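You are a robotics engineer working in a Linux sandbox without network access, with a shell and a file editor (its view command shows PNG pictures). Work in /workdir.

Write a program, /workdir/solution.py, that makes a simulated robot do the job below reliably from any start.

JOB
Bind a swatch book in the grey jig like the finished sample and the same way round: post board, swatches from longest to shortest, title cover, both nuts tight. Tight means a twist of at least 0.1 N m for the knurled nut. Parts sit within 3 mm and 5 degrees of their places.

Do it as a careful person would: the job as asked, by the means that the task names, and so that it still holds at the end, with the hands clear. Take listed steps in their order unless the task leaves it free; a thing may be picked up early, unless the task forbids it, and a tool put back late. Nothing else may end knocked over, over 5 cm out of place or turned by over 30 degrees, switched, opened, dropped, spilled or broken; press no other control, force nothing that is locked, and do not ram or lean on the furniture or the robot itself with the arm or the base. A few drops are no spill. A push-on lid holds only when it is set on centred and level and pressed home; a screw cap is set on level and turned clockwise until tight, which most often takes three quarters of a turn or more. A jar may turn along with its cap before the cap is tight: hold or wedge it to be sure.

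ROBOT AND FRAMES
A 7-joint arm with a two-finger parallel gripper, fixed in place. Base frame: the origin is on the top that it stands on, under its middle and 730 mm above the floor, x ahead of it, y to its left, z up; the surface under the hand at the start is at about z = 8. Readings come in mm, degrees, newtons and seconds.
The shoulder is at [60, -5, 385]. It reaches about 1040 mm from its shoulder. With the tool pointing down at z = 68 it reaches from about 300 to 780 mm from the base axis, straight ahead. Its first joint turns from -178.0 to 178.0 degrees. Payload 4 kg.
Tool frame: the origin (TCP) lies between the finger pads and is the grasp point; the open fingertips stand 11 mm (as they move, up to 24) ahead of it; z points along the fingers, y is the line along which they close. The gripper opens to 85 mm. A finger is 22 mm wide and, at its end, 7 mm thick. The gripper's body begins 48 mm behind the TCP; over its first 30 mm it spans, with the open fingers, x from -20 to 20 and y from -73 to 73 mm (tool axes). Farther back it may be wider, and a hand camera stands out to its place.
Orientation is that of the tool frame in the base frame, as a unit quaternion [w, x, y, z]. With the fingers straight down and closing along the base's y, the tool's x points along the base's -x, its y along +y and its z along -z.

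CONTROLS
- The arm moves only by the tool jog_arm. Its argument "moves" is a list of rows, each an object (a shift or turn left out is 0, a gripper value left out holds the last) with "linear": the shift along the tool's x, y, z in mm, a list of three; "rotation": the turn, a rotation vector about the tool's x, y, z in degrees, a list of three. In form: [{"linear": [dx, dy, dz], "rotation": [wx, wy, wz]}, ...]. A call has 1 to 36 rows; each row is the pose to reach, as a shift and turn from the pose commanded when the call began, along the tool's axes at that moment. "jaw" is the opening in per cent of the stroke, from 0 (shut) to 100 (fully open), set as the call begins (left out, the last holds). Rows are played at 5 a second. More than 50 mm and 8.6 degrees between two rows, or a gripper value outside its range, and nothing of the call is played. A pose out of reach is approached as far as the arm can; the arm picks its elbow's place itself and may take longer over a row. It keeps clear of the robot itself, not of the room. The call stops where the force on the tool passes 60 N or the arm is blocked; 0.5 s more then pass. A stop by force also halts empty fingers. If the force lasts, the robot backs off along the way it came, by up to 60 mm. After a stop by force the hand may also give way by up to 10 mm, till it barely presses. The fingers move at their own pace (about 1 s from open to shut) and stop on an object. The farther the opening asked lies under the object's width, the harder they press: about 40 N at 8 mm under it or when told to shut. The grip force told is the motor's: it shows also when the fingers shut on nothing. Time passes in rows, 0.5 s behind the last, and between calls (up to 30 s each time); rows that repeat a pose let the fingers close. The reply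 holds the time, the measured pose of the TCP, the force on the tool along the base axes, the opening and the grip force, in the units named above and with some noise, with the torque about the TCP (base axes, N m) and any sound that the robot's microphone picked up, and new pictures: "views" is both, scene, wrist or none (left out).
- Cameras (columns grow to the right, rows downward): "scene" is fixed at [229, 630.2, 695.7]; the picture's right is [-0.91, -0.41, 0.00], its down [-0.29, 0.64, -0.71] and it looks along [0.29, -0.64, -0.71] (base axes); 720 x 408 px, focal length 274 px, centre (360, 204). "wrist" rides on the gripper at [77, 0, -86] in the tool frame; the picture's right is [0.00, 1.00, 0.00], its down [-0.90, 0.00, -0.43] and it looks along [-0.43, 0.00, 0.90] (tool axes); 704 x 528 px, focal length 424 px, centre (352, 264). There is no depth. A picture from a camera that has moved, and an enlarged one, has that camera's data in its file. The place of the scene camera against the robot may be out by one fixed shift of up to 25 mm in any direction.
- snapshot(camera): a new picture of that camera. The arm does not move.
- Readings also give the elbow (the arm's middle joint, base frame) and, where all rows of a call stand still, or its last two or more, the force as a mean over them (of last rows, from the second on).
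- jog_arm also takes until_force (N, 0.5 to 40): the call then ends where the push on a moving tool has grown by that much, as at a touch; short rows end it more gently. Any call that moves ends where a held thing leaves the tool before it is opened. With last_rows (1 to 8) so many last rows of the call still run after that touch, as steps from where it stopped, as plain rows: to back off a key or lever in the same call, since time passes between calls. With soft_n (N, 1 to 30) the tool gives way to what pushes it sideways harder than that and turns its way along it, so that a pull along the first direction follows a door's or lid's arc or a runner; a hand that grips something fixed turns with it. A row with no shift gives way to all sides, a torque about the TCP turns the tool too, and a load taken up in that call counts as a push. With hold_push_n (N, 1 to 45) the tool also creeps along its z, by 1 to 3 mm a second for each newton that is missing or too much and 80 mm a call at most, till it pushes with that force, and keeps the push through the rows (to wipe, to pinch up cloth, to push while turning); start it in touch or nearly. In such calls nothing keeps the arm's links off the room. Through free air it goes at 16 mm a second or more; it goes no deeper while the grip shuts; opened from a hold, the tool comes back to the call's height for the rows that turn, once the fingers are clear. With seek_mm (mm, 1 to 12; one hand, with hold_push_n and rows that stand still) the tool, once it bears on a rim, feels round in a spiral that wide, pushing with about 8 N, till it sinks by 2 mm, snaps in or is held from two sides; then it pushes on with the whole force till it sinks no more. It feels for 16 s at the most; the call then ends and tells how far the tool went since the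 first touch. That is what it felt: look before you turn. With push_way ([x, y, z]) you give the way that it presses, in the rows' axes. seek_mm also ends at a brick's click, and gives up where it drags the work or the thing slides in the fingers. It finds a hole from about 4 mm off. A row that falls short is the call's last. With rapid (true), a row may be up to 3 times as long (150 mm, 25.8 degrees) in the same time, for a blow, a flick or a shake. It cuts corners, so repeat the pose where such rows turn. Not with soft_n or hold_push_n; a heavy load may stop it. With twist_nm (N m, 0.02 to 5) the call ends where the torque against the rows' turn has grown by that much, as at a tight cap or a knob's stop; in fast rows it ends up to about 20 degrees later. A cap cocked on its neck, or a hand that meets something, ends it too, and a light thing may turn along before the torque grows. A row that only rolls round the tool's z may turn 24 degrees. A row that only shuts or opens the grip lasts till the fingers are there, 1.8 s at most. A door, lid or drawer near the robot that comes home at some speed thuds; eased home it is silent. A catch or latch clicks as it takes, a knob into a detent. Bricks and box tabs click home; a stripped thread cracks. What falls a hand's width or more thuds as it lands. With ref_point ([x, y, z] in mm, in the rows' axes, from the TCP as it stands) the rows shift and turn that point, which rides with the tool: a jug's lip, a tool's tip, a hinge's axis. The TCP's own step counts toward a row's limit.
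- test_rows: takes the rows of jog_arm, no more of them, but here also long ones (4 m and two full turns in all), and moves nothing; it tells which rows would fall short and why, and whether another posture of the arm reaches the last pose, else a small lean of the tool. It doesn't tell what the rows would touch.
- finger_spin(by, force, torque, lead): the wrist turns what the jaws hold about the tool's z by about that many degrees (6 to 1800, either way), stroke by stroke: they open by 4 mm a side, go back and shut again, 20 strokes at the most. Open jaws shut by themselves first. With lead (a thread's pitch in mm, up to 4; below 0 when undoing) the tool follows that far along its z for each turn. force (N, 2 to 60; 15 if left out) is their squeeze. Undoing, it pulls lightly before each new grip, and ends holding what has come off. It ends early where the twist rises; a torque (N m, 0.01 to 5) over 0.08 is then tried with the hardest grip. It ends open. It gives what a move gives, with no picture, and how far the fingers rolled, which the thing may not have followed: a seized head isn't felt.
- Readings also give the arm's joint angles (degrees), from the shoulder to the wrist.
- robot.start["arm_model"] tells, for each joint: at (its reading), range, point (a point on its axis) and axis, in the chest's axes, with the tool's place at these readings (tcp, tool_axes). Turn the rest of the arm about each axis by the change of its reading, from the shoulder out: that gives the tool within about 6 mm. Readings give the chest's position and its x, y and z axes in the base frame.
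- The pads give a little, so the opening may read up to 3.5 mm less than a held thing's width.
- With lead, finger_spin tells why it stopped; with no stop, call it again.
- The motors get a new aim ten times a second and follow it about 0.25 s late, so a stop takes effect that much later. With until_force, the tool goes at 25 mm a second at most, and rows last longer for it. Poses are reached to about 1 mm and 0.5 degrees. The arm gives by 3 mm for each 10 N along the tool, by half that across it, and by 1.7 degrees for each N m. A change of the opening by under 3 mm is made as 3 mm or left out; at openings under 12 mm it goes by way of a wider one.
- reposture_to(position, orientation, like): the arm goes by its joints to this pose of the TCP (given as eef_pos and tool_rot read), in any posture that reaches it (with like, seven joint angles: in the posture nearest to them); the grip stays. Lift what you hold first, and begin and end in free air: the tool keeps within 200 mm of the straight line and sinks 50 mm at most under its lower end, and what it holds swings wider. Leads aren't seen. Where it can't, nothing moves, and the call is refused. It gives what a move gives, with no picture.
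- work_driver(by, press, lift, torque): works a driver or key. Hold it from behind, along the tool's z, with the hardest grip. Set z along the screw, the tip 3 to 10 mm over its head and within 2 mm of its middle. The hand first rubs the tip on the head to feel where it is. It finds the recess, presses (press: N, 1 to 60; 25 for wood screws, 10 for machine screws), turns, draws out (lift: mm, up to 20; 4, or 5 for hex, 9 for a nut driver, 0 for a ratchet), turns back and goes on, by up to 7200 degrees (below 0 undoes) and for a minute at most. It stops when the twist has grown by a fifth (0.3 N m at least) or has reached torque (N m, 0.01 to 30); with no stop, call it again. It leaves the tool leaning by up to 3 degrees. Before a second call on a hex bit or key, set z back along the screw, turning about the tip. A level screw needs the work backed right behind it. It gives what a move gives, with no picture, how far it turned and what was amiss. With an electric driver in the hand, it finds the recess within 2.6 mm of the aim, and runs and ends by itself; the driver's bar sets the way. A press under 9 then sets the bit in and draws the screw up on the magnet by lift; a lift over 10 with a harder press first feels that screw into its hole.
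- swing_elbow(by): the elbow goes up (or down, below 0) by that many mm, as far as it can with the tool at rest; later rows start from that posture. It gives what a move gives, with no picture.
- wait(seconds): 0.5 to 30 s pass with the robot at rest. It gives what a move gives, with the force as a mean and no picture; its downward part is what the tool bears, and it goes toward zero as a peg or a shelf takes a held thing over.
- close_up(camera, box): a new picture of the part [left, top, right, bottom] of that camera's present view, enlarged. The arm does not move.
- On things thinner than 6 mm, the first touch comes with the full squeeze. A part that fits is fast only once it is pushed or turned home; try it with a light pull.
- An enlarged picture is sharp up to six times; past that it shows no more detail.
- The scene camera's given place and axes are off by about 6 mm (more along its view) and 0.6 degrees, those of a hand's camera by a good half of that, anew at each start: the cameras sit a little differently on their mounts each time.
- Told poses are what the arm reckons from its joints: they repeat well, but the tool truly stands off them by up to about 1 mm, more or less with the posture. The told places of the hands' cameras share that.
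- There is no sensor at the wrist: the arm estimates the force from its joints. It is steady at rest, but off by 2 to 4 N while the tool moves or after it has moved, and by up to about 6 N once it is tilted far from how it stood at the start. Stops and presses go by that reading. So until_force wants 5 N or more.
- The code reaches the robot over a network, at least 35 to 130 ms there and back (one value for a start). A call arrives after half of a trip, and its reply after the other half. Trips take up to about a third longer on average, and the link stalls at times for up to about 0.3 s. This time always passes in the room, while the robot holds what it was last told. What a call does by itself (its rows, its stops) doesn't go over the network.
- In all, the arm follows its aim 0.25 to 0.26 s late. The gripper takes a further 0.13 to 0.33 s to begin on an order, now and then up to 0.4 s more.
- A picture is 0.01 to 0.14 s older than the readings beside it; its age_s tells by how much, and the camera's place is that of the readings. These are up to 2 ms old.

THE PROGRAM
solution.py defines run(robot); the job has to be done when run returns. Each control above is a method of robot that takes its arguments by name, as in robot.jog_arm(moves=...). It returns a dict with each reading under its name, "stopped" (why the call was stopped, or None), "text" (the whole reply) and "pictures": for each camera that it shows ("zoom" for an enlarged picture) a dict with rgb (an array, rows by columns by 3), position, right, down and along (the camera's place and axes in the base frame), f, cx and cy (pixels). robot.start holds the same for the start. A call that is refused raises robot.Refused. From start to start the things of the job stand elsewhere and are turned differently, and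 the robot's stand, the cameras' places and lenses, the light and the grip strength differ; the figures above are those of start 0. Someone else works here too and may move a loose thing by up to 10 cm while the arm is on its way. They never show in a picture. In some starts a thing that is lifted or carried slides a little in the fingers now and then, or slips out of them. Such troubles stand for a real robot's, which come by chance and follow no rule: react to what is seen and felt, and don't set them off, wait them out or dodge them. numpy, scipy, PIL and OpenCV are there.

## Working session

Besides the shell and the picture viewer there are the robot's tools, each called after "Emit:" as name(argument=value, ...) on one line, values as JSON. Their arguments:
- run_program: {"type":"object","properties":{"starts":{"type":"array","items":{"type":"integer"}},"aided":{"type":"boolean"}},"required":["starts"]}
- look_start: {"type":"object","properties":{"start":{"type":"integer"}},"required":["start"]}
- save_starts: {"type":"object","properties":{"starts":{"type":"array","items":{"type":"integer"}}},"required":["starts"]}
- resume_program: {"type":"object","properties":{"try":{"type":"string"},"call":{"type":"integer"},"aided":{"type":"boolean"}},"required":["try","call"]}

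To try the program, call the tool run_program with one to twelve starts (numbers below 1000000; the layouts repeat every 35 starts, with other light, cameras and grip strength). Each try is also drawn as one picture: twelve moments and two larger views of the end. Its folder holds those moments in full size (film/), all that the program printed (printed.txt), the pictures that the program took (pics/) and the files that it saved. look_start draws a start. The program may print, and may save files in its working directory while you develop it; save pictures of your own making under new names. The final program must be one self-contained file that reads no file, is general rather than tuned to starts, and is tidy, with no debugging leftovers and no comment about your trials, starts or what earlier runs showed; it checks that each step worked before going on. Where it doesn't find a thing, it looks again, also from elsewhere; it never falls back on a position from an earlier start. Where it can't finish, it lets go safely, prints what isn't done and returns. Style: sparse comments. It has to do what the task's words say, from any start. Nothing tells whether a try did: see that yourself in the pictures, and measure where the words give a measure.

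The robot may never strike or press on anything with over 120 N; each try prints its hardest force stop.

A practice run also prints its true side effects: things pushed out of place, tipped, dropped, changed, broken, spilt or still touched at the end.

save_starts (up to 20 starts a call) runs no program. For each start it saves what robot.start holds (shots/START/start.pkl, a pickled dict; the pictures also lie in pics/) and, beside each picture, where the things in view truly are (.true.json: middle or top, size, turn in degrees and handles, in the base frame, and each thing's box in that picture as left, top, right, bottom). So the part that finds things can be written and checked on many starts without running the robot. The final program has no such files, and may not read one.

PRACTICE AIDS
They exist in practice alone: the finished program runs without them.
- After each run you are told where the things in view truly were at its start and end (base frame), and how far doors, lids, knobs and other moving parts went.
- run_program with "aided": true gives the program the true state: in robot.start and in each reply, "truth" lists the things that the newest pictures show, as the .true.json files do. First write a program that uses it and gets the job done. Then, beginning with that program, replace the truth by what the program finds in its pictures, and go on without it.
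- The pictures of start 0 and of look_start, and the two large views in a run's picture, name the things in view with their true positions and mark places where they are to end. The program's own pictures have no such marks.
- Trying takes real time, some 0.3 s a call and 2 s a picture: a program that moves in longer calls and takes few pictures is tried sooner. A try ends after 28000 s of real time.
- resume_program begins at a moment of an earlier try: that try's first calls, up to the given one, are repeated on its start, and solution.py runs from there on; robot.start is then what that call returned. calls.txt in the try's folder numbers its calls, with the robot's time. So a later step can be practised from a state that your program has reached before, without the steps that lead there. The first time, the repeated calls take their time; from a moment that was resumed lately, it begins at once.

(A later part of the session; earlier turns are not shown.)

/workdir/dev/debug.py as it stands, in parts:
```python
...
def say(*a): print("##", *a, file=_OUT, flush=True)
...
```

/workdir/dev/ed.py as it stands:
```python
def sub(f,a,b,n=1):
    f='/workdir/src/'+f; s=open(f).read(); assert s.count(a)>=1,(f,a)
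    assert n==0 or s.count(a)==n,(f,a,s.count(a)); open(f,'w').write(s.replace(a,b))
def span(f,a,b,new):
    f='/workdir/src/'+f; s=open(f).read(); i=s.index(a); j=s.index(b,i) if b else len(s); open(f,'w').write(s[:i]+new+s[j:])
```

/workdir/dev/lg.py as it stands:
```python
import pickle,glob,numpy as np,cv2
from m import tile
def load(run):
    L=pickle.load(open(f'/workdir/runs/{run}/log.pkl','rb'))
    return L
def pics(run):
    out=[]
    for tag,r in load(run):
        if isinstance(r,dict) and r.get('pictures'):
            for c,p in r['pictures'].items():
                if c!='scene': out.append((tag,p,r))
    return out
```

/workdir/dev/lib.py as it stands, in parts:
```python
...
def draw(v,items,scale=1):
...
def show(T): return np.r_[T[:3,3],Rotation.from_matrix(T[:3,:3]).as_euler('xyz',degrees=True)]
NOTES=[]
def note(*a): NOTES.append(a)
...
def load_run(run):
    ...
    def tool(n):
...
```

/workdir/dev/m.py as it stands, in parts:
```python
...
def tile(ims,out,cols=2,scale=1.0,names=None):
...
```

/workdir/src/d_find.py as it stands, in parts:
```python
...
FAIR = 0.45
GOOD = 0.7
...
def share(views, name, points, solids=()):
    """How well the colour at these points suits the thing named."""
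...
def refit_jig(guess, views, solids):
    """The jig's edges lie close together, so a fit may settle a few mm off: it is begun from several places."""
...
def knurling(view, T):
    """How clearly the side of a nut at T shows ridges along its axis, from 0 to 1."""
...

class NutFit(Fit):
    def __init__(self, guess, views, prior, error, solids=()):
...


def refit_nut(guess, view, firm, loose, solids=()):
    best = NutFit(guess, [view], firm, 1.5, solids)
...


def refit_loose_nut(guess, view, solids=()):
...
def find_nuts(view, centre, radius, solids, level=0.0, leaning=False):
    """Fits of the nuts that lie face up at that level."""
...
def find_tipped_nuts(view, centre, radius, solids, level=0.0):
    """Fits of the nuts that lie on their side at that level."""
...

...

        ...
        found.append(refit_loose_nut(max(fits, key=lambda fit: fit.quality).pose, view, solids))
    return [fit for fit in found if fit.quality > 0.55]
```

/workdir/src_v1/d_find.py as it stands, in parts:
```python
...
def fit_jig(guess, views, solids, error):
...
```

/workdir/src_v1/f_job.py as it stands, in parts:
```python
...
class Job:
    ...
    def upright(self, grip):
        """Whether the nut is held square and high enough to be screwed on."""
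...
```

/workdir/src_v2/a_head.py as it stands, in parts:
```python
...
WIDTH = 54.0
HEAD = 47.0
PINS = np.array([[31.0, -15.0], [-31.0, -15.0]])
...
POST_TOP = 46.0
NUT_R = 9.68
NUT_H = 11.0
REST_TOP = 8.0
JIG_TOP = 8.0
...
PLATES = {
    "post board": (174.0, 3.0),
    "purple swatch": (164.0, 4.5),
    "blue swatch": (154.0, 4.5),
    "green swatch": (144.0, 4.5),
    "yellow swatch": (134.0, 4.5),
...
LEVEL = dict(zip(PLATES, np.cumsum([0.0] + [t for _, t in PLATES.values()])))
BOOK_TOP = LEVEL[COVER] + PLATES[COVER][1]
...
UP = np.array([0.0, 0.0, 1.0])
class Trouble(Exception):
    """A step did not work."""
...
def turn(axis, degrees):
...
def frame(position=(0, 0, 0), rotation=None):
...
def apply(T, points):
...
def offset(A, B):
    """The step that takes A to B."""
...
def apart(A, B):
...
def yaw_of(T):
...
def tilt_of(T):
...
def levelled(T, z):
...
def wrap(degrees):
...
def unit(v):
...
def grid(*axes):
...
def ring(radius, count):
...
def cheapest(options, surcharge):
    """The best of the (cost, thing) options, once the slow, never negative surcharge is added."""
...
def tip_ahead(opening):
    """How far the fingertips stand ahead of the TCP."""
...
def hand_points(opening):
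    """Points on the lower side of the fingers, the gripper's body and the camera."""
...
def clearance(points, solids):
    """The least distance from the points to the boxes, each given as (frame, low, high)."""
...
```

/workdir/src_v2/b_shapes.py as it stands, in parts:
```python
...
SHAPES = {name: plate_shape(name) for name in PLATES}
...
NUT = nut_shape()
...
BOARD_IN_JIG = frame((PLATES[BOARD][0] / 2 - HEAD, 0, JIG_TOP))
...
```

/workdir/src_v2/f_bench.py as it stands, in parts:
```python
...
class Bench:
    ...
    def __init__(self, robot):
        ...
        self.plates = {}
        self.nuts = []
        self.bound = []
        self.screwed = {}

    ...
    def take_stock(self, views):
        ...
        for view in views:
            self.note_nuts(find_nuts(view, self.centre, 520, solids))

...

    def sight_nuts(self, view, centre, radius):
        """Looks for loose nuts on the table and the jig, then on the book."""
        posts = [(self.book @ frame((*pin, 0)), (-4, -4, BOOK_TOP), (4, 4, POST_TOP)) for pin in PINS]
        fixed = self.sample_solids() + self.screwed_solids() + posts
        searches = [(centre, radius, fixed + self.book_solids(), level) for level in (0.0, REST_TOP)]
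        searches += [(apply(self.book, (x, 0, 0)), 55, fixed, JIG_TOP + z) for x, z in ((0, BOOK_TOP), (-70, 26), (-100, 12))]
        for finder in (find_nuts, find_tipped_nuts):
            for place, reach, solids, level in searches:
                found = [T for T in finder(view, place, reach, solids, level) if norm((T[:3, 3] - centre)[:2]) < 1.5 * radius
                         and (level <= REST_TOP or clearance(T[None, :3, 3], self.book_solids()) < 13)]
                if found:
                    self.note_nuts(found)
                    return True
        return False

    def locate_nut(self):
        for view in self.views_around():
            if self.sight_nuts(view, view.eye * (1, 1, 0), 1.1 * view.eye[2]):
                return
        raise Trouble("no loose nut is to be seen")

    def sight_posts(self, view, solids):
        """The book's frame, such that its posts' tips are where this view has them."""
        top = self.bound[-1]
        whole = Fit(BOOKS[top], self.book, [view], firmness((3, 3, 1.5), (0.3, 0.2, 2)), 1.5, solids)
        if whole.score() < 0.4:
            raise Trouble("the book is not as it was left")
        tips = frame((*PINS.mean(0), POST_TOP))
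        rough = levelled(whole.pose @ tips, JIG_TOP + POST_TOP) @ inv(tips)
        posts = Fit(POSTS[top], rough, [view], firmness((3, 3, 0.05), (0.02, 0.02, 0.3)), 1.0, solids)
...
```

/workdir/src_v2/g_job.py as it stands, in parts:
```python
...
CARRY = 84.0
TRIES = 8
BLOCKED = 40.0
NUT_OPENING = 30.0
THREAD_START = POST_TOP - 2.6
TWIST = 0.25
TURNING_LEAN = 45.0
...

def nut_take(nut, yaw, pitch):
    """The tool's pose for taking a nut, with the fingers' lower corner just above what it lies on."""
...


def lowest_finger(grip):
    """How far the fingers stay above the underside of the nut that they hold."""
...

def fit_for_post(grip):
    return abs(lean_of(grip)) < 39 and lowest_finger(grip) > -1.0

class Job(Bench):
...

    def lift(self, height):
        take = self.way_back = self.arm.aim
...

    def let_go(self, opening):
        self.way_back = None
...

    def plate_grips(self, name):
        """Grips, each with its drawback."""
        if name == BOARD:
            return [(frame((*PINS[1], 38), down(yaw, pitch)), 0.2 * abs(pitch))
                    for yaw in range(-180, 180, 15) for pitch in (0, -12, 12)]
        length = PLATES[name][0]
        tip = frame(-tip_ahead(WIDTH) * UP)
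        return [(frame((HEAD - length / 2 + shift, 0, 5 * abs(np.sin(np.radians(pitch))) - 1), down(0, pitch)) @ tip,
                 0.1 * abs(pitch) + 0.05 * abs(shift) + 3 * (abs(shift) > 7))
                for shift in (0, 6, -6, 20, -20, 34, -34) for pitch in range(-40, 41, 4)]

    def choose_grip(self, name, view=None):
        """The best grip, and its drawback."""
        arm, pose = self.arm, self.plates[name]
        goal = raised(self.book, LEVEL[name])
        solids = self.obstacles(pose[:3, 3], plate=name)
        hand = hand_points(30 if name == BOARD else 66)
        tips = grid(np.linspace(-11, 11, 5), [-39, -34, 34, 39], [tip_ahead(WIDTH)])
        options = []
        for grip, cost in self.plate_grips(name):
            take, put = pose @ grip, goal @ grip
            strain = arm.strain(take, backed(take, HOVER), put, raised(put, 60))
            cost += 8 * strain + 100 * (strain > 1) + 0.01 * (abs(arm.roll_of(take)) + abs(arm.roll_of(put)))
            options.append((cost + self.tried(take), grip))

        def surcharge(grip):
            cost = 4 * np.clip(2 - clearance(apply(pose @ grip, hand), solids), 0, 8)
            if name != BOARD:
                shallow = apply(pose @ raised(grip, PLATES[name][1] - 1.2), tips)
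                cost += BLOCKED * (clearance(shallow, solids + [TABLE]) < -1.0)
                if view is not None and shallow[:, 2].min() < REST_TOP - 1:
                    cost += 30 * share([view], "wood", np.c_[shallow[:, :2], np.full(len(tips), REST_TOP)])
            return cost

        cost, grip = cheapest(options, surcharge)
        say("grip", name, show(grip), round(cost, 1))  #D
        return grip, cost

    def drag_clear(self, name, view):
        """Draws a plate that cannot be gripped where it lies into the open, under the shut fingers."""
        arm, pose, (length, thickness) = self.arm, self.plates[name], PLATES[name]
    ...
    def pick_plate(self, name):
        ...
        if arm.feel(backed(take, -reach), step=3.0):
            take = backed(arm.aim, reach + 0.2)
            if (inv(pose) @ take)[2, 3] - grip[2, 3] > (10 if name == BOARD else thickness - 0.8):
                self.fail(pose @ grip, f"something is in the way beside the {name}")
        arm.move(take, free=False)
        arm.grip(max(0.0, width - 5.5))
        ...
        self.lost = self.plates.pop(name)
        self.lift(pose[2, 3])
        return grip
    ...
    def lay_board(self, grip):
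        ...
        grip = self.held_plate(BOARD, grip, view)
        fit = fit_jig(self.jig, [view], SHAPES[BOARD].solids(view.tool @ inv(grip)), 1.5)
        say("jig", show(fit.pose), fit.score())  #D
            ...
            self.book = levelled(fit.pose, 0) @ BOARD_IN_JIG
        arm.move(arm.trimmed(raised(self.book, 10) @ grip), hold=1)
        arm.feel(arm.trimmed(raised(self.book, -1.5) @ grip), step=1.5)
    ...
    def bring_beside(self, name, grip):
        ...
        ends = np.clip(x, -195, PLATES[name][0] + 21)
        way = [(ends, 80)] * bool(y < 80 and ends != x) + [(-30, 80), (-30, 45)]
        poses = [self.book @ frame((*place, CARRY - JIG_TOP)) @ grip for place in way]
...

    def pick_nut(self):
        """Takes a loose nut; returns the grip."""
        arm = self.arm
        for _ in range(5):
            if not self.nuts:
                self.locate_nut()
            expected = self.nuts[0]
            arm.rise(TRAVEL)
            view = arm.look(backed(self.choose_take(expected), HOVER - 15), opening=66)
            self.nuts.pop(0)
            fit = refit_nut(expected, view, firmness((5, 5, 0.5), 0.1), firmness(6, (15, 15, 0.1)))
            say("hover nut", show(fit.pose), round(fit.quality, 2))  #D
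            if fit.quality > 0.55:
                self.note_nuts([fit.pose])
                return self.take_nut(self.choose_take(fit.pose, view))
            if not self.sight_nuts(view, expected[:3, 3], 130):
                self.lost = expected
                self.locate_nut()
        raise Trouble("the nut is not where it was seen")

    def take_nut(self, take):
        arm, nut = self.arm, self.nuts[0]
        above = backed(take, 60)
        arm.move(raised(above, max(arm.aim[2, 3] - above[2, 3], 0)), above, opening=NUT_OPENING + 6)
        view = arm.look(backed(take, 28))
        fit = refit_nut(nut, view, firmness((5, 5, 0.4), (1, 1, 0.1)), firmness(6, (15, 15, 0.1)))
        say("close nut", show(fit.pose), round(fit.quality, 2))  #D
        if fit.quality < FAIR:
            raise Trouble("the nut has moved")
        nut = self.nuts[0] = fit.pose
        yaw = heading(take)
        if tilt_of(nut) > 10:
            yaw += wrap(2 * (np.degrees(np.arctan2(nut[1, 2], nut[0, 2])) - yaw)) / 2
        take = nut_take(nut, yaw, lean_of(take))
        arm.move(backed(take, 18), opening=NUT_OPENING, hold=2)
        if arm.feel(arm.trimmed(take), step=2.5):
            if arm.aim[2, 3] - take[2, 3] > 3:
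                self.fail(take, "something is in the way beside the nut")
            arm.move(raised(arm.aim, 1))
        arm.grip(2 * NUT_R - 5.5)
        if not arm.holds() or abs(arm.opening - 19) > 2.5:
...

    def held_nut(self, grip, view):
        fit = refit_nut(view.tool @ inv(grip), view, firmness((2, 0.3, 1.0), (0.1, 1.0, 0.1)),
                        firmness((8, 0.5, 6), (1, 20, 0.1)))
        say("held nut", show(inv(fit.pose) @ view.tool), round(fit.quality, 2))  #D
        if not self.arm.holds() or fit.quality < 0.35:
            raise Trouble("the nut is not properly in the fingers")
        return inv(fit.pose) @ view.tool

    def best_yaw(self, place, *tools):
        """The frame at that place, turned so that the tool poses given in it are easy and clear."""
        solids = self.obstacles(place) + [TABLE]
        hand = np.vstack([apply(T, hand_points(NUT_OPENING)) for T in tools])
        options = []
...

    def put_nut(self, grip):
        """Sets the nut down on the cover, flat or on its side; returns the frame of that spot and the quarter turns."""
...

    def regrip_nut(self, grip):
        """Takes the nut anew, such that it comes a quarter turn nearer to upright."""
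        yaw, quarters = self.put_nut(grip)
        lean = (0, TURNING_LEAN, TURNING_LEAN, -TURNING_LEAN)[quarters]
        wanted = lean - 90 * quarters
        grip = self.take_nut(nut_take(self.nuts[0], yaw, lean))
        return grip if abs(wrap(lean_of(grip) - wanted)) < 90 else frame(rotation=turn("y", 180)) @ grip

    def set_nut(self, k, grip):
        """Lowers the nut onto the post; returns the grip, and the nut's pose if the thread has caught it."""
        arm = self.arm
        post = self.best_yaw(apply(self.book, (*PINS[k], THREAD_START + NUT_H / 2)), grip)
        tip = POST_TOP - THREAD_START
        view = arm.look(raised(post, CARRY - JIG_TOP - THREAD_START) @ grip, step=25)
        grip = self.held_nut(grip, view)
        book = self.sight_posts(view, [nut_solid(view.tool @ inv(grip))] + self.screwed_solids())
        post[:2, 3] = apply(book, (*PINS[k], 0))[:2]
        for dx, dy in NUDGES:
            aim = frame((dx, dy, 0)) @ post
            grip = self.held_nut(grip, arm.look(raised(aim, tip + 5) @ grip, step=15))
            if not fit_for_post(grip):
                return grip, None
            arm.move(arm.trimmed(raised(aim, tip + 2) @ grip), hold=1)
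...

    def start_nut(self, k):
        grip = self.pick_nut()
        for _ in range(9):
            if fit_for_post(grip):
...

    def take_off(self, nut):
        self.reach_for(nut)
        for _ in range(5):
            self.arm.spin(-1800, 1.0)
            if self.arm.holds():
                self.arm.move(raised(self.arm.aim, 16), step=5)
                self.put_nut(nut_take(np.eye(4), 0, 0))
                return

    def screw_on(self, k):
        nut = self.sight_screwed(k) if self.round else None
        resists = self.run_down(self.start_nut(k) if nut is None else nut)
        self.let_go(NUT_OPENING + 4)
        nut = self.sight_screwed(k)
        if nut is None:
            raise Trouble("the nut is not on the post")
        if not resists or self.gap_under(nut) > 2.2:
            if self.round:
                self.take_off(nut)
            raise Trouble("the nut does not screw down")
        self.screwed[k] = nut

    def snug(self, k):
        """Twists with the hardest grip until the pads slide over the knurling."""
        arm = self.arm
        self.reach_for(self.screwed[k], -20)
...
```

```bash
cd /workdir && tail -n 42 runs/015_start1/log.txt | grep -v "^    nut\|TRUTH" | cut -c1-260; grep -h -A1 "finger_spin" runs/015_start*/log.txt | cut -c1-420 | head -24
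```

```text
223 finger_spin {'by': 1800, 'force': 15, 'torque': 0.2, 'lead': 1.0} t 719.8 [538.7, 124.8, 74.9] F [0.7, -0.6, 0.5] M [0.12, 0.08, 0.03] w 30.0 0.0 q [42, 59, 45, 99, -55, 47, -166] 
      TEXT fingers rolled: 900.0 | strokes: 6
224 finger_spin {'by': 1800, 'force': 15, 'torque': 0.2, 'lead': 1.0} t 760.0 [538.8, 124.6, 74.4] F [1.0, -0.4, 0.5] M [0.16, 0.08, 0.14] w 29.6 0.1 q [34, 54, 31, 99, -42, 39, -109] the twist at the wrist rose to the torque asked for
      TEXT fingers rolled: 322.0 | strokes: 4 | stopped: the twist at the wrist rose to the torque asked for
225 jog_arm {'moves': 4, 'jaw': 39.9} t 761.7 [538.8, 124.6, 74.3] F [1.0, -0.4, 0.4] M [0.17, 0.09, 0.16] w 33.6 0.1 q [34, 54, 31, 99, -42, 39, -109] 
226 jog_arm {'moves': 2} t 762.7 [538.3, 124.5, 88.9] F [0.9, 0.6, -0.8] M [-0.11, 0.08, -0.02] w 33.6 0.0 q [35, 52, 32, 99, -41, 40, -110] 
227 jog_arm {'moves': 1} t 763.5 [539.1, 124.2, 104.8] F [0.3, -0.6, -0.4] M [0.26, 0.06, 0.11] w 33.6 0.1 q [35, 51, 34, 98, -40, 42, -111] 
228 jog_arm {'moves': 24, 'jaw': 70.4, 'views': 'wrist'} t 768.9 [494.9, 124.4, 112.6] F [1.9, -0.2, 0.4] M [0.05, 0.1, 0.05] w 59.6 0.0 q [16, 43, 0, 105, -1, 32, -15] 
229 jog_arm {'moves': 5, 'jaw': 70.4, 'views': 'wrist'} t 770.5 [539.5, 123.7, 113.0] F [-0.3, -0.3, 0.8] M [-0.02, 0.1, -0.01] w 59.6 0.1 q [15, 47, 0, 96, -1, 37, -14] 
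## screwed [ 0.09  0.32 -0.4   0.02  0.08 -0.  ] 0.84
230 jog_arm {'moves': 4, 'jaw': 39.9} t 772.0 [601.2, 124.4, 93.4] F [-0.2, -0.4, 1.6] M [-0.03, -0.16, 0.12] w 33.6 0.1 q [14, 54, 2, 83, -3, 43, -17] 
231 jog_arm {'moves': 1} t 772.8 [601.7, 124.8, 85.7] F [0.3, -0.8, 2.7] M [0.01, -0.09, 0.09] w 33.6 0.0 q [14, 55, 2, 83, -3, 43, -17] 
232 jog_arm {'moves': 8, 'until_force': 6.0} t 775.0 [601.2, 124.6, 71.9] F [1.0, -0.7, 2.6] M [0.2, 0.05, 0.22] w 33.6 0.0 q [14, 56, 2, 83, -3, 41, -17] 
233 jog_arm {'moves': 6, 'jaw': 0.0} t 777.4 [601.2, 124.6, 72.0] F [1.0, -0.7, 2.6] M [0.23, 0.06, 0.2] w 20.0 42.0 q [14, 56, 2, 83, -3, 41, -17] 
234 jog_arm {'moves': 17} t 781.4 [601.1, 124.9, 71.9] F [1.3, -0.2, 1.0] M [0.13, 0.11, 0.48] w 20.0 41.3 q [21, 56, 14, 84, -18, 42, -56] 
235 jog_arm {'moves': 5, 'jaw': 39.9} t 783.5 [601.2, 124.8, 71.9] F [0.8, -0.4, 1.1] M [0.17, 0.06, 0.15] w 33.6 0.2 q [21, 56, 15, 84, -18, 42, -56] 
236 jog_arm {'moves': 2} t 784.5 [600.9, 124.8, 86.6] F [0.0, -1.5, -0.7] M [0.18, -0.08, 0.0] w 33.6 0.0 q [21, 55, 15, 84, -18, 44, -56] 
237 jog_arm {'moves': 1} t 785.3 [600.8, 124.8, 94.0] F [0.8, -0.8, -0.7] M [0.17, 0.06, 0.02] w 33.6 0.0 q [22, 54, 15, 84, -18, 44, -56] 
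238 jog_arm {'moves': 10, 'jaw': 39.9} t 787.9 [539.6, 124.8, 94.3] F [1.9, -0.5, 0.8] M [0.0, 0.15, 0.08] w 33.6 0.1 q [16, 49, 2, 97, -2, 35, -18] 
239 jog_arm {'moves': 1} t 788.7 [540.2, 125.1, 85.4] F [0.7, -0.6, 1.9] M [0.06, 0.03, -0.04] w 33.6 0.1 q [16, 50, 2, 97, -2, 34, -18] 
240 jog_arm {'moves': 8, 'until_force': 6.0} t 790.9 [538.8, 124.0, 71.7] F [1.3, -1.1, 2.2] M [0.12, 0.19, -0.15] w 33.6 0.0 q [16, 51, 2, 97, -2, 32, -18] 
241 jog_arm {'moves': 6, 'jaw': 0.0} t 793.2 [539.3, 124.3, 71.8] F [0.8, -0.4, 1.7] M [0.16, 0.18, -0.1] w 19.2 41.6 q [16, 51, 2, 97, -2, 32, -18] 
242 jog_arm {'moves': 17} t 797.2 [539.5, 124.2, 71.7] F [0.1, -0.5, 0.2] M [-0.02, 0.03, 0.31] w 19.2 41.8 q [23, 52, 14, 97, -20, 33, -52] 
243 jog_arm {'moves': 5, 'jaw': 39.9} t 799.2 [539.5, 124.2, 71.6] F [-0.2, -0.6, -0.1] M [-0.02, 0.02, 0.12] w 34.0 0.0 q [23, 52, 14, 97, -20, 33, -52] 
244 jog_arm {'moves': 2} t 800.2 [538.8, 124.1, 86.4] F [0.5, -1.0, -0.3] M [0.02, 0.15, 0.06] w 34.0 0.1 q [23, 50, 14, 97, -19, 35, -53] 
245 jog_arm {'moves': 3} t 801.3 [538.7, 124.2, 187.3] F [1.0, -1.2, 0.9] M [0.02, 0.17, 0.15] w 34.0 0.0 q [26, 40, 18, 95, -16, 48, -56] 
## real 1154
195 finger_spin {'by': 1800, 'force': 15, 'torque': 0.2, 'lead': 1.0} t 428.5 [600.8, 125.1, 75.3] F [0.9, 0.5, 0.7] M [-0.16, 0.1, 0.09] w 29.2 0.1 q [36, 62, 42, 84, -47, 52, -166] 
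      TEXT fingers rolled: 920.0 | strokes: 6
196 finger_spin {'by': 1800, 'force': 15, 'torque': 0.2, 'lead': 1.0} t 500.6 [601.0, 124.5, 72.8] F [0.9, -0.3, 0.1] M [0.03, 0.22, -0.11] w 29.2 0.1 q [36, 63, 44, 84, -49, 54, -165] 
      TEXT fingers rolled: 900.0 | strokes: 6
197 finger_spin {'by': 1800, 'force': 15, 'torque': 0.2, 'lead': 1.0} t 540.2 [601.2, 125.5, 73.1] F [-0.2, -0.2, 0.5] M [0.0, 0.02, 0.02] w 29.6 0.1 q [28, 59, 28, 83, -33, 47, -103] the twist at the wrist rose to the torque asked for
      TEXT fingers rolled: 321.0 | strokes: 4 | stopped: the twist at the wrist rose to the torque asked for
--
222 finger_spin {'by': 1800, 'force': 15, 'torque': 0.2, 'lead': 1.0} t 647.4 [538.7, 124.3, 76.1] F [0.4, -0.6, 1.3] M [0.0, 0.09, -0.17] w 29.6 0.1 q [41, 59, 46, 99, -56, 48, -164] 
      TEXT fingers rolled: 930.0 | strokes: 6
223 finger_spin {'by': 1800, 'force': 15, 'torque': 0.2, 'lead': 1.0} t 719.8 [538.7, 124.8, 74.9] F [0.7, -0.6, 0.5] M [0.12, 0.08, 0.03] w 30.0 0.0 q [42, 59, 45, 99, -55, 47, -166] 
      TEXT fingers rolled: 900.0 | strokes: 6
224 finger_spin {'by': 1800, 'force': 15, 'torque': 0.2, 'lead': 1.0} t 760.0 [538.8, 124.6, 74.4] F [1.0, -0.4, 0.5] M [0.16, 0.08, 0.14] w 29.6 0.1 q [34, 54, 31, 99, -42, 39, -109] the twist at the wrist rose to the torque asked for
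      TEXT fingers rolled: 322.0 | strokes: 4 | stopped: the twist at the wrist rose to the torque asked for
--
193 finger_spin {'by': 1800, 'force': 15, 'torque': 0.2, 'lead': 1.0} t 414.4 [601.8, 124.5, 75.8] F [-1.1, -1.8, 0.1] M [0.16, -0.32, -0.02] w 29.2 0.1 q [35, 61, 41, 84, -47, 52, -166] 
      TEXT fingers rolled: 920.0 | strokes: 6
194 finger_spin {'by': 1800, 'force': 15, 'torque': 0.2, 'lead': 1.0} t 486.0 [600.9, 125.5, 73.5] F [-1.8, 0.0, -0.5] M [-0.03, -0.34, -0.15] w 29.2 0.1 q [37, 63, 44, 84, -49, 53, -166] 
      TEXT fingers rolled: 900.0 | strokes: 6
195 finger_spin {'by': 1800, 'force': 15, 'torque': 0.2, 'lead': 1.0} t 527.6 [601.4, 125.6, 72.4] F [-1.3, -1.5, 1.6] M [-0.11, -0.41, -0.07] w 29.2 0.0 q [33, 60, 35, 84, -41, 49, -129] the twist at the wrist rose to the torque asked for
      TEXT fingers rolled: 343.0 | strokes: 4 | stopped: the twist at the wrist rose to the torque asked for
--
220 finger_spin {'by': 1800, 'force': 15, 'torque': 0.2, 'lead': 1.0} t 633.2 [539.3, 125.4, 75.1] F [-0.9, -0.3, 0.9] M [-0.08, -0.16, 0.02] w 29.2 0.2 q [42, 59, 46, 98, -55, 48, -166] 
      TEXT fingers rolled: 930.0 | strokes: 6
221 finger_spin {'by': 1800, 'force': 15, 'torque': 0.2, 'lead': 1.0} t 704.8 [539.5, 125.4, 72.3] F [-1.5, -0.9, 0.7] M [0.09, -0.32, 0.0] w 29.2 0.2 q [42, 60, 46, 97, -55, 49, -166] 
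```

```bash
cd /workdir && for f in runs/01[456]_*/log.txt; do grep -v "^ " $f | grep -B1 -A1 "^[0-9]* jog_arm {'moves': 17} " | tail -n 7 | grep -v "^--" | sed -e 's/.* M \[[^,]*,[^,]*, \([^]]*\)\] w \([0-9.]*\) \([0-9.]*\).*/\1(\3)/' | tr '\n' ' '; echo $f; done
```

```text
runs/014_start1/log.txt
runs/014_start10/log.txt
0.16(40.7) 0.35(40.7) -0.04(0.1) 0.22(41.0) -0.04(40.9) -0.13(0.0) runs/014_start11/log.txt
0.03(43.2) 0.28(42.7) 0.25(0.1) 0.17(42.6) 0.18(42.6) 0.23(0.2) runs/014_start12/log.txt
-0.13(36.6) 0.28(36.7) 0.01(0.1) -0.03(36.5) 0.32(36.9) 0.16(0.0) runs/014_start13/log.txt
-0.07(41.7) 0.17(41.1) -0.05(0.1) -0.01(42.5) 0.19(41.7) -0.15(0.1) runs/014_start2/log.txt
runs/014_start4/log.txt
0.1(35.2) 0.15(35.5) -0.03(0.0) -0.01(36.1) 0.12(36.2) -0.13(0.2) runs/014_start5/log.txt
0.0(41.4) 0.26(41.8) -0.1(0.1) -0.1(41.6) -0.08(42.0) -0.13(0.1) runs/014_start6/log.txt
0.22(26.2) 0.28(25.8) 0.16(0.1) 0.26(25.7) 0.53(26.5) 0.29(0.1) runs/014_start7/log.txt
0.0(26.8) -0.09(26.7) -0.1(0.0) 0.02(27.4) 0.12(27.1) -0.11(0.1) runs/014_start8/log.txt
-0.02(32.5) 0.19(33.3) -0.08(0.1) 0.02(32.8) -0.09(33.2) -0.11(0.1) runs/014_start9/log.txt
0.2(42.0) 0.48(41.3) 0.15(0.2) -0.1(41.6) 0.31(41.8) 0.12(0.0) runs/015_start1/log.txt
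0.06(29.0) 0.03(28.9) -0.06(0.0) 0.12(28.6) 0.14(28.3) 0.08(0.0) runs/015_start10/log.txt
0.27(41.6) 0.6(41.3) 0.27(0.1) 0.13(42.1) 0.64(42.2) 0.32(0.0) runs/015_start16/log.txt
-0.19(32.0) -0.09(31.7) -0.04(0.0) 0.07(31.7) -0.07(31.5) -0.2(0.1) runs/015_start4/log.txt
runs/016_start15/log.txt
runs/016_start17/log.txt
0.2(39.7) 0.22(39.8) 0.17(0.1) 0.12(40.1) 0.35(39.8) 0.13(0.1) runs/016_start18/log.txt
0.04(28.0) -0.01(27.6) -0.06(0.1) 0.04(28.6) 0.05(28.2) -0.12(0.1) runs/016_start19/log.txt
runs/016_start20/log.txt
runs/016_start21/log.txt
0.14(25.0) 0.26(24.3) 0.07(0.1) 0.24(24.9) 0.09(25.1) 0.12(0.1) runs/016_start22/log.txt
0.23(33.2) 0.27(33.9) 0.22(0.1) 0.17(33.7) 0.32(33.6) 0.19(0.0) runs/016_start23/log.txt
```

```bash
cd /workdir && for f in runs/01[456]_*/log.txt; do echo $f $(grep -o "fingers rolled: [-0-9.]* | strokes: [0-9]*\( | stopped: .\{0,60\}\)\?" $f | sed -e 's/fingers rolled: //; s/ | strokes: /\//; s/ | stopped: the twist at the wrist rose to the torque asked for/ TQ;/' | tr '\n' ' '); done; grep -h "twist_nm\|sound" runs/0*/log.txt | cut -c1-200 | sed -e 's/^[0-9]* //' | sort | uniq -c | sort -rn | head -20
```

```text
runs/014_start1/log.txt
runs/014_start10/log.txt
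runs/014_start11/log.txt 900.0/6 720.0/5 541.0/6 TQ; 910.0/6 900.0/6 361.0/5 TQ;
runs/014_start12/log.txt 900.0/6 900.0/6 373.0/5 TQ; 910.0/6 900.0/6 280.0/6 TQ;
runs/014_start13/log.txt 900.0/6 900.0/6 373.0/5 TQ; 910.0/6 900.0/6 343.0/4 TQ;
runs/014_start2/log.txt 900.0/6 900.0/6 361.0/5 TQ; 910.0/6 900.0/6 372.0/5 TQ;
runs/014_start4/log.txt
runs/014_start5/log.txt 900.0/6 900.0/6 372.0/5 TQ; 910.0/6 900.0/6 373.0/5 TQ;
runs/014_start6/log.txt 920.0/6 900.0/6 322.0/4 TQ; 920.0/6 910.0/6 317.0/4 TQ;
runs/014_start7/log.txt 910.0/6 900.0/6 373.0/5 TQ; 920.0/6 900.0/6 343.0/4 TQ;
runs/014_start8/log.txt 930.0/6 720.0/5 522.0/6 TQ; 940.0/6 900.0/6 343.0/4 TQ;
runs/014_start9/log.txt 900.0/6 900.0/6 373.0/5 TQ; 910.0/6 900.0/6 373.0/5 TQ;
runs/015_start1/log.txt 920.0/6 900.0/6 321.0/4 TQ; 930.0/6 900.0/6 322.0/4 TQ;
runs/015_start10/log.txt 920.0/6 900.0/6 343.0/4 TQ; 930.0/6 900.0/6 332.0/4 TQ;
runs/015_start16/log.txt 920.0/6 900.0/6 322.0/4 TQ; 930.0/6 900.0/6 322.0/4 TQ;
runs/015_start4/log.txt 920.0/6 900.0/6 343.0/5 TQ; 930.0/6 900.0/6 343.0/4 TQ;
runs/016_start15/log.txt
runs/016_start17/log.txt 930.0/6 900.0/6 343.0/4 TQ;
runs/016_start18/log.txt 920.0/6 900.0/6 361.0/5 TQ; 930.0/6 900.0/6 322.0/4 TQ;
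runs/016_start19/log.txt 920.0/6 900.0/6 343.0/5 TQ; 930.0/6 900.0/6 343.0/5 TQ;
runs/016_start20/log.txt 930.0/6 900.0/6 342.0/4 TQ;
runs/016_start21/log.txt
runs/016_start22/log.txt 920.0/6 900.0/6 360.0/6 TQ; 930.0/6 900.0/6 342.0/4 TQ;
runs/016_start23/log.txt 920.0/6 720.0/5 541.0/6 TQ; 930.0/6 900.0/6 342.0/4 TQ;
      1 jog_arm {'moves': 35, 'views': 'wrist', 'twist_nm': 0.2} t 523.7 [600.6, 123.9, 71.9] F [-2.5, -0.6, 0.2] M [0.04, -0.53, -0.1] w 18.8 28.5 q [28, 58, 27, 84, -32, 46, -98] stopped in row 3: the to
```

```bash
cd /workdir/dev && cat > /tmp/e1.py <<'EOF'
from ed import *
sub('d_find.py', "    return [fit for fit in found if fit.quality > 0.55]\n", "    return [fit for fit in found if fit.quality > GOOD]\n")

# ---- bench
sub('f_bench.py', "        self.nuts = []\n", "        self.nuts = []\n        self.false_nuts = []\n")
sub('f_bench.py', "self.note_nuts(find_nuts(view, self.centre, 520, solids))", "self.note_nuts([fit.pose for fit in find_nuts(view, self.centre, 520, solids)])")
span('f_bench.py', "    def sight_nuts(self", "    def locate_nut(self", '''    def sight_nuts(self, view, centre, radius):
        """Looks for loose nuts on the table, the jig and the book; tells whether there are any."""
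        posts = [(self.book @ frame((*pin, 0)), (-4, -4, BOOK_TOP), (4, 4, POST_TOP)) for pin in PINS]
        fixed = self.sample_solids() + self.screwed_solids() + posts
        book = self.book_solids()
        fits = find_nuts(view, self.book[:3, 3], 55, fixed, JIG_TOP + BOOK_TOP)
        fits += find_tipped_nuts(view, self.book[:3, 3], 55, fixed, JIG_TOP + BOOK_TOP)
        for x, level in ((-62, 34), (-87, 24), (-112, 14)):
            fits += find_nuts(view, apply(self.book, (x, 0, 0)), 30, fixed, level + JIG_TOP, leaning=True)
        fits = [fit for fit in fits if 0 < clearance(fit.pose[None, :3, 3], book) < 13]
        for level in (0.0, REST_TOP):
            fits += find_nuts(view, centre, radius, fixed + book, level)
            fits += find_tipped_nuts(view, centre, radius, fixed + book, level)
        fits += find_nuts(view, centre, radius, fixed + book, REST_TOP, leaning=True)
        found = []
        # Of the fits on one line of sight the best counts, and a flat one on the table is likeliest.
        for fit in sorted(fits, key=lambda fit: 0.002 * (tilt_of(fit.pose) % 89 + fit.pose[2, 3]) - fit.quality):
            place = fit.pose[:3, 3]
            if (norm((place - centre)[:2]) < 1.5 * radius
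                    and all(norm(place - other) > 10 for other in self.false_nuts)
                    and all(norm(np.cross(unit(place - view.eye), T[:3, 3] - view.eye)) > 12 for T in found)):
                found.append(fit.pose)
        if self.lost is not None:
            found.sort(key=lambda T: apart(T, self.lost)[0])
        say("nuts seen", *[show(T) for T in found])  #D
        self.note_nuts(found)
        return bool(found)

''')

# ---- board
span('g_job.py', "        fit = fit_jig(", "        arm.move(arm.trimmed(raised(self.book, 10)", '''        fit = refit_jig(self.jig, [view], SHAPES[BOARD].solids(view.tool @ inv(grip)))
        say("jig", show(fit.pose), fit.quality)  #D
        if fit.quality > 0.5 and apart(fit.pose, self.jig)[0] < (12 if self.round else 3):
            self.jig = levelled(fit.pose if self.round else between(self.jig, fit.pose, 0.5), 0)
            self.book = self.jig @ BOARD_IN_JIG
''')

# ---- plate grips
span('g_job.py', "    def plate_grips(self", "    def drag_clear(self", '''    def plate_grips(self, name):
        """Grips, each with its drawback. A plate that slopes sideways may be taken with the hand upright."""
        if name == BOARD:
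            return [(frame((*PINS[1], 38), down(yaw, pitch)), 0.2 * abs(pitch))
                    for yaw in range(-180, 180, 15) for pitch in (0, -12, 12)]
        slope = np.degrees(np.arcsin(self.plates[name][2, 1]))
        rolls = -slope * np.array([0, 0.5, 1, 1.3]) if 2.5 < abs(slope) < 25 else [0]
        grips = []
        for shift, pitch, roll in grid([0, 6, -6, 20, -20, 34, -34], range(-40, 41, 4), rolls):
            tip = (HEAD - PLATES[name][0] / 2 + shift, 0, abs(np.sin(np.radians((pitch, roll)))) @ (5, -WIDTH / 2) - 1)
            grips.append((backed(frame(tip, turn("x", roll) @ down(0, pitch)), tip_ahead(WIDTH)),
                          0.1 * abs(pitch) + 0.2 * abs(roll) + 0.05 * abs(shift) + 3 * (abs(shift) > 7)))
        return grips

    def choose_grip(self, name, view=None):
        """The best grip, and its drawback."""
        arm, pose = self.arm, self.plates[name]
        goal = raised(self.book, LEVEL[name])
        solids = self.obstacles(pose[:3, 3], plate=name)
        hand = hand_points(30 if name == BOARD else 66)
        tips = grid(np.linspace(-11, 11, 5), [-39, -34, 34, 39], [tip_ahead(WIDTH)])
        options = []
        for grip, cost in self.plate_grips(name):
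            take, put = pose @ grip, goal @ grip
            strain = arm.strain(take, backed(take, HOVER), put, raised(put, 60))
            cost += 8 * strain + 100 * (strain > 1) + 0.01 * (abs(arm.roll_of(take)) + abs(arm.roll_of(put)))
            options.append((cost + self.tried(take), grip))

        def surcharge(grip):
            cost = 4 * np.clip(2 - clearance(apply(pose @ grip, hand), solids), 0, 8)
            if name != BOARD:
                shallow = pose @ raised(grip, PLATES[name][1] - 1.2)
                ends = apply(shallow, tips)
                cost += 2 * max(0, -1 - clearance(apply(pose @ grip, tips), [TABLE]))
                cost += BLOCKED * (clearance(ends, solids + [TABLE]) < -1 or clearance(apply(shallow, hand), solids) < -0.5)
                if view is not None and ends[:, 2].min() < REST_TOP - 1:
                    cost += 30 * share([view], "wood", np.c_[ends[:, :2], np.full(len(tips), REST_TOP)])
            return cost

        cost, grip = cheapest(options, surcharge)
        say("grip", name, show(grip), round(cost, 1))  #D
        return grip, cost

''')
span('g_job.py', "            take = backed(arm.aim, reach + 0.2)", "        arm.move(take, free=False)", '''            short = max(0.0, reach - RECOIL - offset(take, arm.aim)[2])
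            if short > (10 if name == BOARD else thickness - 0.8):
                self.fail(pose @ grip, f"something is in the way beside the {name}")
            take = backed(take, short)
''')
sub('g_job.py', "[(-30, 80), (-30, 45)]", "[(-30, 80), (-30, 62)]")
sub('g_job.py', "TRIES = 8\n", "TRIES = 10\nRECOIL = 2.0\n")

# ---- nuts
span('g_job.py', "def nut_take(", "def lowest_finger", '''def nut_depth(nut):
    """How far a nut reaches below its middle."""
    tilt = np.radians(tilt_of(nut))
    return NUT_H / 2 * np.cos(tilt) + (NUT_R - 0.2) * np.sin(tilt)


def nut_take(nut, yaw, pitch):
    """The tool's pose for taking a nut, with the fingers' lower corner just above what it lies on."""
    lean = np.sin(np.radians(pitch))
    tip = nut[:3, 3] + turn("z", yaw) @ (11 * lean ** 3, 0, 2.5 + 10 * abs(lean) - nut_depth(nut))
    return backed(frame(tip, down(yaw, pitch)), tip_ahead(2 * NUT_R))


''')
span('g_job.py', "    def lift(self", "    def let_go(self", '''    def lift(self, by):
        take = self.way_back = self.arm.aim
        self.arm.move(raised(take, 8), raised(take, by), step=15)

''')
sub('g_job.py', "self.lift(pose[2, 3])", "self.lift(max(CARRY - pose[2, 3], 30))")
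span('g_job.py', "    def pick_nut(self", "    def held_nut(self", '''    def pick_nut(self):
        """Takes a loose nut; returns the grip."""
        arm = self.arm
        self.false_nuts = []
        if self.round or not self.nuts:
            self.locate_nut()
        for _ in range(6):
            expected = self.nuts[0]
            arm.rise(TRAVEL)
            view = arm.look(backed(self.choose_take(expected), HOVER - 15), opening=66)
            self.nuts.pop(0)
            fit = refit_loose_nut(expected, view)
            say("hover nut", show(fit.pose), round(fit.quality, 2))  #D
            if fit.quality > 0.6:
                self.note_nuts([fit.pose])
                return self.take_nut(self.choose_take(fit.pose, view))
            self.false_nuts.append(expected[:3, 3])
            self.lost = expected
            if not self.sight_nuts(view, expected[:3, 3], 130):
                self.locate_nut()
        raise Trouble("the nut is not where it was seen")

    def grasp_nut(self, take):
        arm = self.arm
        arm.grip(2 * NUT_R - 5.5)
        if not arm.holds() or abs(arm.opening - 19) > 2.5:
            self.fail(take, "the fingers missed the nut")

    def take_nut(self, take):
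        arm, nut = self.arm, self.nuts[0]
        above = backed(take, 60)
        arm.move(raised(above, max(arm.aim[2, 3] - above[2, 3], 0)), above, opening=NUT_OPENING + 6)
        fit = refit_loose_nut(nut, arm.look(backed(take, 28)))
        say("close nut", show(fit.pose), round(fit.quality, 2))  #D
        if fit.quality < FAIR:
            raise Trouble("the nut has moved")
        nut = self.nuts[0] = fit.pose
        yaw = heading(take)
        if tilt_of(nut) > 10:
            yaw += wrap(2 * (np.degrees(np.arctan2(nut[1, 2], nut[0, 2])) - yaw)) / 2
        take = nut_take(nut, yaw, lean_of(take))
        arm.move(backed(take, 18), opening=NUT_OPENING, hold=2)
        if arm.feel(arm.trimmed(take), step=2.5) and arm.aim[2, 3] - take[2, 3] > nut_depth(nut) - 1.5:
            self.fail(take, "something is in the way beside the nut")
        self.grasp_nut(take)
        # The nut's frame is set square to the fingers, with z up or else away from the camera.
        axis = turn("z", -yaw) @ nut[:3, 2]
        tipped = (np.degrees(np.arctan2(axis[0], axis[2])) + 135) % 180 - 135
        grip = inv(frame(nut[:3, 3], turn("z", yaw) @ turn("y", tipped))) @ arm.pose
        self.nuts.pop(0)
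        self.lift(NUT_LIFT)
        return grip

    def route(self, goal):
        """Tool poses that take a held nut to goal, no higher than the things on the way ask for."""
        arm = self.arm
        hand = hand_points(2 * NUT_R)
        way = [arm.aim] + arm.rows_to([goal], 20)
        height, poses = arm.aim[2, 3], []
        for T, ahead in zip(way, way[1:]):
            solids = self.obstacles(ahead[:3, 3]) + [(frame(REST_TOP * UP), *TABLE[1:])]
            while height < TRAVEL and clearance(apply(raised(ahead, height - ahead[2, 3]), hand), solids) < 12:
                height += 4
            poses.append(raised(T, height - T[2, 3]))
        return poses + [raised(goal, max(0, height - goal[2, 3])), goal]

''')
sub('g_job.py', "NUT_OPENING = 30.0\n", "NUT_OPENING = 30.0\nNUT_LIFT = 20.0\n")
span('g_job.py', "    def put_nut(self", "    def set_nut(self", '''    def regrip_nut(self, grip):
        """Sets the nut on the cover, flat or on its side, and swings the loosened fingers round it towards upright."""
        arm, lean = self.arm, lean_of(grip)
        quarters = np.sign(lean) * ((abs(lean) + 35) // 90)
        rest = frame((NUT_R if quarters % 2 else NUT_H / 2) * UP, turn("y", 90 * quarters))
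        leans = (-TURNING_LEAN, 0, TURNING_LEAN) if quarters else (0,)
        spot = self.best_yaw(apply(self.book, (0, 8, BOOK_TOP)), rest @ grip, *[nut_take(rest, 0, a) for a in leans])
        nut = spot @ rest
        grip = self.held_nut(grip, arm.look(*self.route(raised(nut, NUT_LIFT) @ grip), step=25, swing=6))
        arm.move(raised(nut, 6) @ grip, step=8)
        arm.feel(arm.trimmed(raised(nut, -1.5) @ grip), step=1.5)
        self.way_back = None
        arm.grip(2 * NUT_R + 6)
        takes = [nut_take(nut, yaw_of(spot), a) for a in np.linspace(lean_of(arm.aim), -TURNING_LEAN * np.sign(quarters), 12)]
        arm.move(*takes, swing=5)
        arm.move(arm.trimmed(takes[-1]), hold=1)
        self.grasp_nut(takes[-1])
        grip = inv(nut) @ arm.pose
        self.lift(NUT_LIFT)
        return grip

''')
sub('g_job.py', "arm.look(raised(post, CARRY - JIG_TOP - THREAD_START) @ grip, step=25)", "arm.look(*self.route(raised(post, CARRY - JIG_TOP - THREAD_START) @ grip), step=25)")
sub('g_job.py', "    def start_nut(self, k):\n        grip = self.pick_nut()\n", "    def start_nut(self, k, grip):\n")
span('g_job.py', "    def take_off(self", "    def snug(self", '''    def take_off(self, nut):
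        """Unscrews a nut that does not run down; returns the grip."""
        arm = self.arm
        self.reach_for(nut)
        for _ in range(5):
            arm.spin(-1800, 1.0)
            if arm.holds():
                arm.move(raised(arm.aim, NUT_LIFT), step=5)
                return nut_take(np.eye(4), 0, 0)
        raise Trouble("the nut does not come off the post")

    def screw_on(self, k):
        nut = self.sight_screwed(k) if self.round else None
        for anew in (False, False, True, False):
            if nut is None or anew:
                nut = self.start_nut(k, self.pick_nut() if nut is None else self.take_off(nut))
            resists = self.run_down(nut)
            self.let_go(NUT_OPENING + 4)
            nut = self.sight_screwed(k)
            if nut is not None and resists and self.gap_under(nut) < 2.2:
                self.screwed[k] = nut
                return
        raise Trouble("the nut does not screw down")

''')
EOF
python3 /tmp/e1.py 2>&1 || PYTHONPATH=. python3 /tmp/e1.py; cd .. && python3 build.py dev/faults.py
```

```text
Traceback (most recent call last):
  File "/tmp/e1.py", line 1, in <module>
    from ed import *
ModuleNotFoundError: No module named 'ed'
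1962 lines
```

```bash
cd /workdir/dev && cat > /tmp/e2.py <<'EOF'
from ed import *
sub('f_bench.py', "key=lambda fit: 0.002 * (tilt_of(fit.pose) % 89 + fit.pose[2, 3]) - fit.quality):", "key=lambda fit: 0.06 * (10 < tilt_of(fit.pose) < 70) + fit.pose[2, 3] / 500 - fit.quality):")
sub('g_job.py', """            self.false_nuts.append(expected[:3, 3])
            self.lost = expected
            if not self.sight_nuts(view, expected[:3, 3], 130):
                self.locate_nut()
""", """            self.lost = expected
            nearby = self.sight_nuts(view, expected[:3, 3], 130)
            self.false_nuts.append(expected[:3, 3])
            if not nearby:
                self.locate_nut()
""")
EOF
PYTHONPATH=. python3 /tmp/e2.py; cd ..; grep -h "## held nut" runs/01[2-6]_*/log.txt | awk '{gsub(/[\[\]]/," "); printf "%d %s\n", $8, $NF}' | sort -n | awk '{a[int(($1+200)/10)*10-200]=a[int(($1+200)/10)*10-200]" "$2} END{for(k in a) print k":"substr(a[k],1,150)}' | sort -n; grep "## held nut" runs/01[2-6]_*/log.txt | awk '{s=$0; gsub(/[\[\]]/," "); if ($8>10 || $8<-30) print s}' | head -20
```

```text
-40: 0.84
-30: 0.65 0.83 0.8 0.81
-20: 0.75 0.88 0.83 0.86
-10: 0.88 0.89
0: 0.78 0.78 0.79 0.81 0.81 0.81 0.81 0.81 0.82 0.82 0.82 0.82 0.82 0.82 0.83 0.83 0.83 0.83 0.84 0.84 0.84 0.84 0.84 0.85 0.85 0.85 0.85 0.85 0.85 0.85
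30: 0.78 0.79
runs/014_start11/log.txt:## held nut [-12.84   0.16  27.39 180.   -32.06   0.  ] 0.84
runs/014_start5/log.txt:## held nut [  11.91   -0.1    28.7  -179.99   31.51    0.01] 0.79
runs/014_start7/log.txt:## held nut [  12.34   -0.14   28.21 -180.     31.53    0.  ] 0.78
```

```bash
cd /workdir/dev && cat > t_held.py <<'EOF'
from lib import *
from m import tile
ims=[]
for run in sys.argv[1:]:
    P,view,jig,sample,log=load_run(run); n=0
    for l in log.splitlines():
        if re.match(r'\d+ ',l): n=int(l.split()[0])
        m=re.match(r'## held nut \[(.*?)\] (.*)',l)
        if m:
            c=np.array(m.group(1).split(),float); g=frame(c[:3],Rotation.from_euler('xyz',c[3:],degrees=True).as_matrix())
            if abs(lean_of(g))<15: continue
            v=view(n); NOTES.clear()
            fit=refit_nut(v.tool@inv(g),v,firmness((2,.3,1.),(.1,1.,.1)),firmness((8,.5,6),(1,20,.1)))
            print(run,n,round(lean_of(g)),m.group(2),round(fit.quality,2),fit.count('post'),fit.count('rim'),fit.count('hole'),round(fit.score('post'),2),round(fit.score('rim'),2),round(fit.score('hole'),2),show(inv(fit.pose)@v.tool))
            if len(ims)<6 and lean_of(g)<0:
                u=v.project(fit.pose[:3,3]); im=draw(v,[(NUT,fit.pose)],3); ims.append(cv2.getRectSubPix(im,(420,420),tuple(map(float,u*3))))
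tile(ims,'/tmp/m.png',3,1,['']*len(ims))
EOF
python3 t_held.py 014_start5 014_start7 014_start11
```

```text
014_start5 188 -32 0.79 0.0 1 56 32 0.06 0.27 0.35 [ 14.79   0.15  29.32 180.    31.94   0.  ]
014_start7 206 -32 0.78 0.7 12 43 32 0.75 0.64 0.86 [  40.5    -0.     19.91 -179.67   56.64    0.24]
014_start11 209 32 0.84 0.9 0 26 32 0.0 0.89 0.92 [ -13.23    0.17   20.3  -179.99  -33.51   -0.  ]
```

```bash
cd /workdir/dev && cat > /tmp/e3.py <<'EOF'
from ed import *
span('d_find.py', "class NutFit(Fit):", "def refit_nut(", '''def facing(view, T):
    """How squarely the upper face of a nut at T looks at the camera, from -1 to 1."""
    return unit(apply(inv(T), view.eye))[2]


class NutFit(Fit):
    def __init__(self, guess, views, prior, error, solids=()):
        super().__init__(NUT, guess, views, prior, error, solids)
        square, signs = facing(views[0], self.pose), [0.0]
        if abs(square) > 0.25 and self.count("hole") >= 10:
            face = apply(self.pose, ring(6.5, 16) + np.sign(square) * NUT_H / 2 * UP)
            signs.append(np.sqrt(self.score("hole")) * (0.85 + 0.15 * share(views, "brass", face, solids)))
        if abs(square) < 0.55 and self.count("post") >= 10:
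            brass = ramp(share(views, "brass", apply(self.pose, ring(7.0, 24)), solids), 0.0, 0.5)
            signs.append(np.sqrt(self.score("post")) * brass * (0.4 + 0.6 * knurling(views[0], self.pose)))
        self.quality = np.sqrt(self.score("rim")) * max(signs) * (self.count("rim") >= 16)
        if self.quality > 0.4: note("nut", show(self.pose), round(self.quality, 2), round(self.score("rim"), 2), np.round(signs, 2))  #D


''')
sub('g_job.py', "    return abs(lean_of(grip)) < 39 and", "    return -34 < lean_of(grip) < 39 and")
span('g_job.py', "    def held_nut(self", "    def best_yaw(self", '''    def held_nut(self, grip, view):
        """The grip as it is now, as far as the view can tell."""
        nut, seen = view.tool @ inv(grip), True
        if abs(facing(view, nut)) > 0.3:
            fit = refit_nut(nut, view, firmness((2, 0.3, 1.0), (0.1, 1.0, 0.1)), firmness((8, 0.5, 6), (1, 20, 0.1)))
            nut, seen = fit.pose, fit.quality > 0.35
            say("held nut", show(inv(fit.pose) @ view.tool), round(fit.quality, 2))  #D
        if not (seen and self.arm.holds()):
            raise Trouble("the nut is not properly in the fingers")
        return inv(nut) @ view.tool

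''')
EOF
PYTHONPATH=. python3 /tmp/e3.py; python3 t_held.py 014_start5 014_start7 014_start11; cat t_tip.py; history 2>/dev/null | tail -1
```

```text
014_start5 188 -32 0.79 0.79 0 49 32 0.0 0.92 0.94 [  12.48   -0.11   23.64 -179.62   31.      0.2 ]
014_start7 206 -32 0.78 0.7 12 43 32 0.75 0.64 0.86 [  40.5    -0.     19.91 -179.67   56.64    0.24]
014_start11 209 32 0.84 0.9 0 26 32 0.0 0.89 0.92 [ -13.23    0.17   20.3  -179.99  -33.51   -0.  ]
from lib import *
def say(*a): print('##',*a)
# every wrist picture of the nut stage: what the finders report against the truth
for run in sys.argv[1:]:
    run,rng=run.split(':'); a,b,st=map(int,rng.split('-'))
    P,view,jig,sample,log=load_run(run); book=levelled(jig,0)@BOARD_IN_JIG
    for n in [n for n in sorted(P) if a<=n<=b][::st]:
        v=view(n); truth=[(np.array(t['centre']),t.get('tilt')) for t in P[n]['truth'] if t['name']=='knurled nut' and v.shows(np.array([t['centre']],float))[0]]
        fixed=sample_solids(sample); bs=BOOKS[COVER].solids(book)+BOOKS[COVER].rod_solids(book)
        t=time.time(); out=[]
        for tag,f in (('T',lambda *a: find_tipped_nuts(*a)),('L',lambda *a: find_nuts(*a,leaning=True))):
            fits=f(v,v.eye*(1,1,0),1.1*v.eye[2],fixed+bs,0.0)+f(v,book[:3,3],50,fixed,JIG_TOP+BOOK_TOP)
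            for fit in fits:
                d=min([norm(fit.pose[:3,3]-c) for c,_ in truth]+[999])
                out.append('%s%s q%.2f d%.0f t%.0f'%(tag,'' if d<6 else ' FALSE'+str(np.round(fit.pose[:3,3])),fit.quality,d,tilt_of(fit.pose)))
        print(n,'eye %.0f'%v.eye[2],[(list(map(int,c)),t) for c,t in truth if t not in(0,180)],out,'%.1fs'%(time.time()-t))
```

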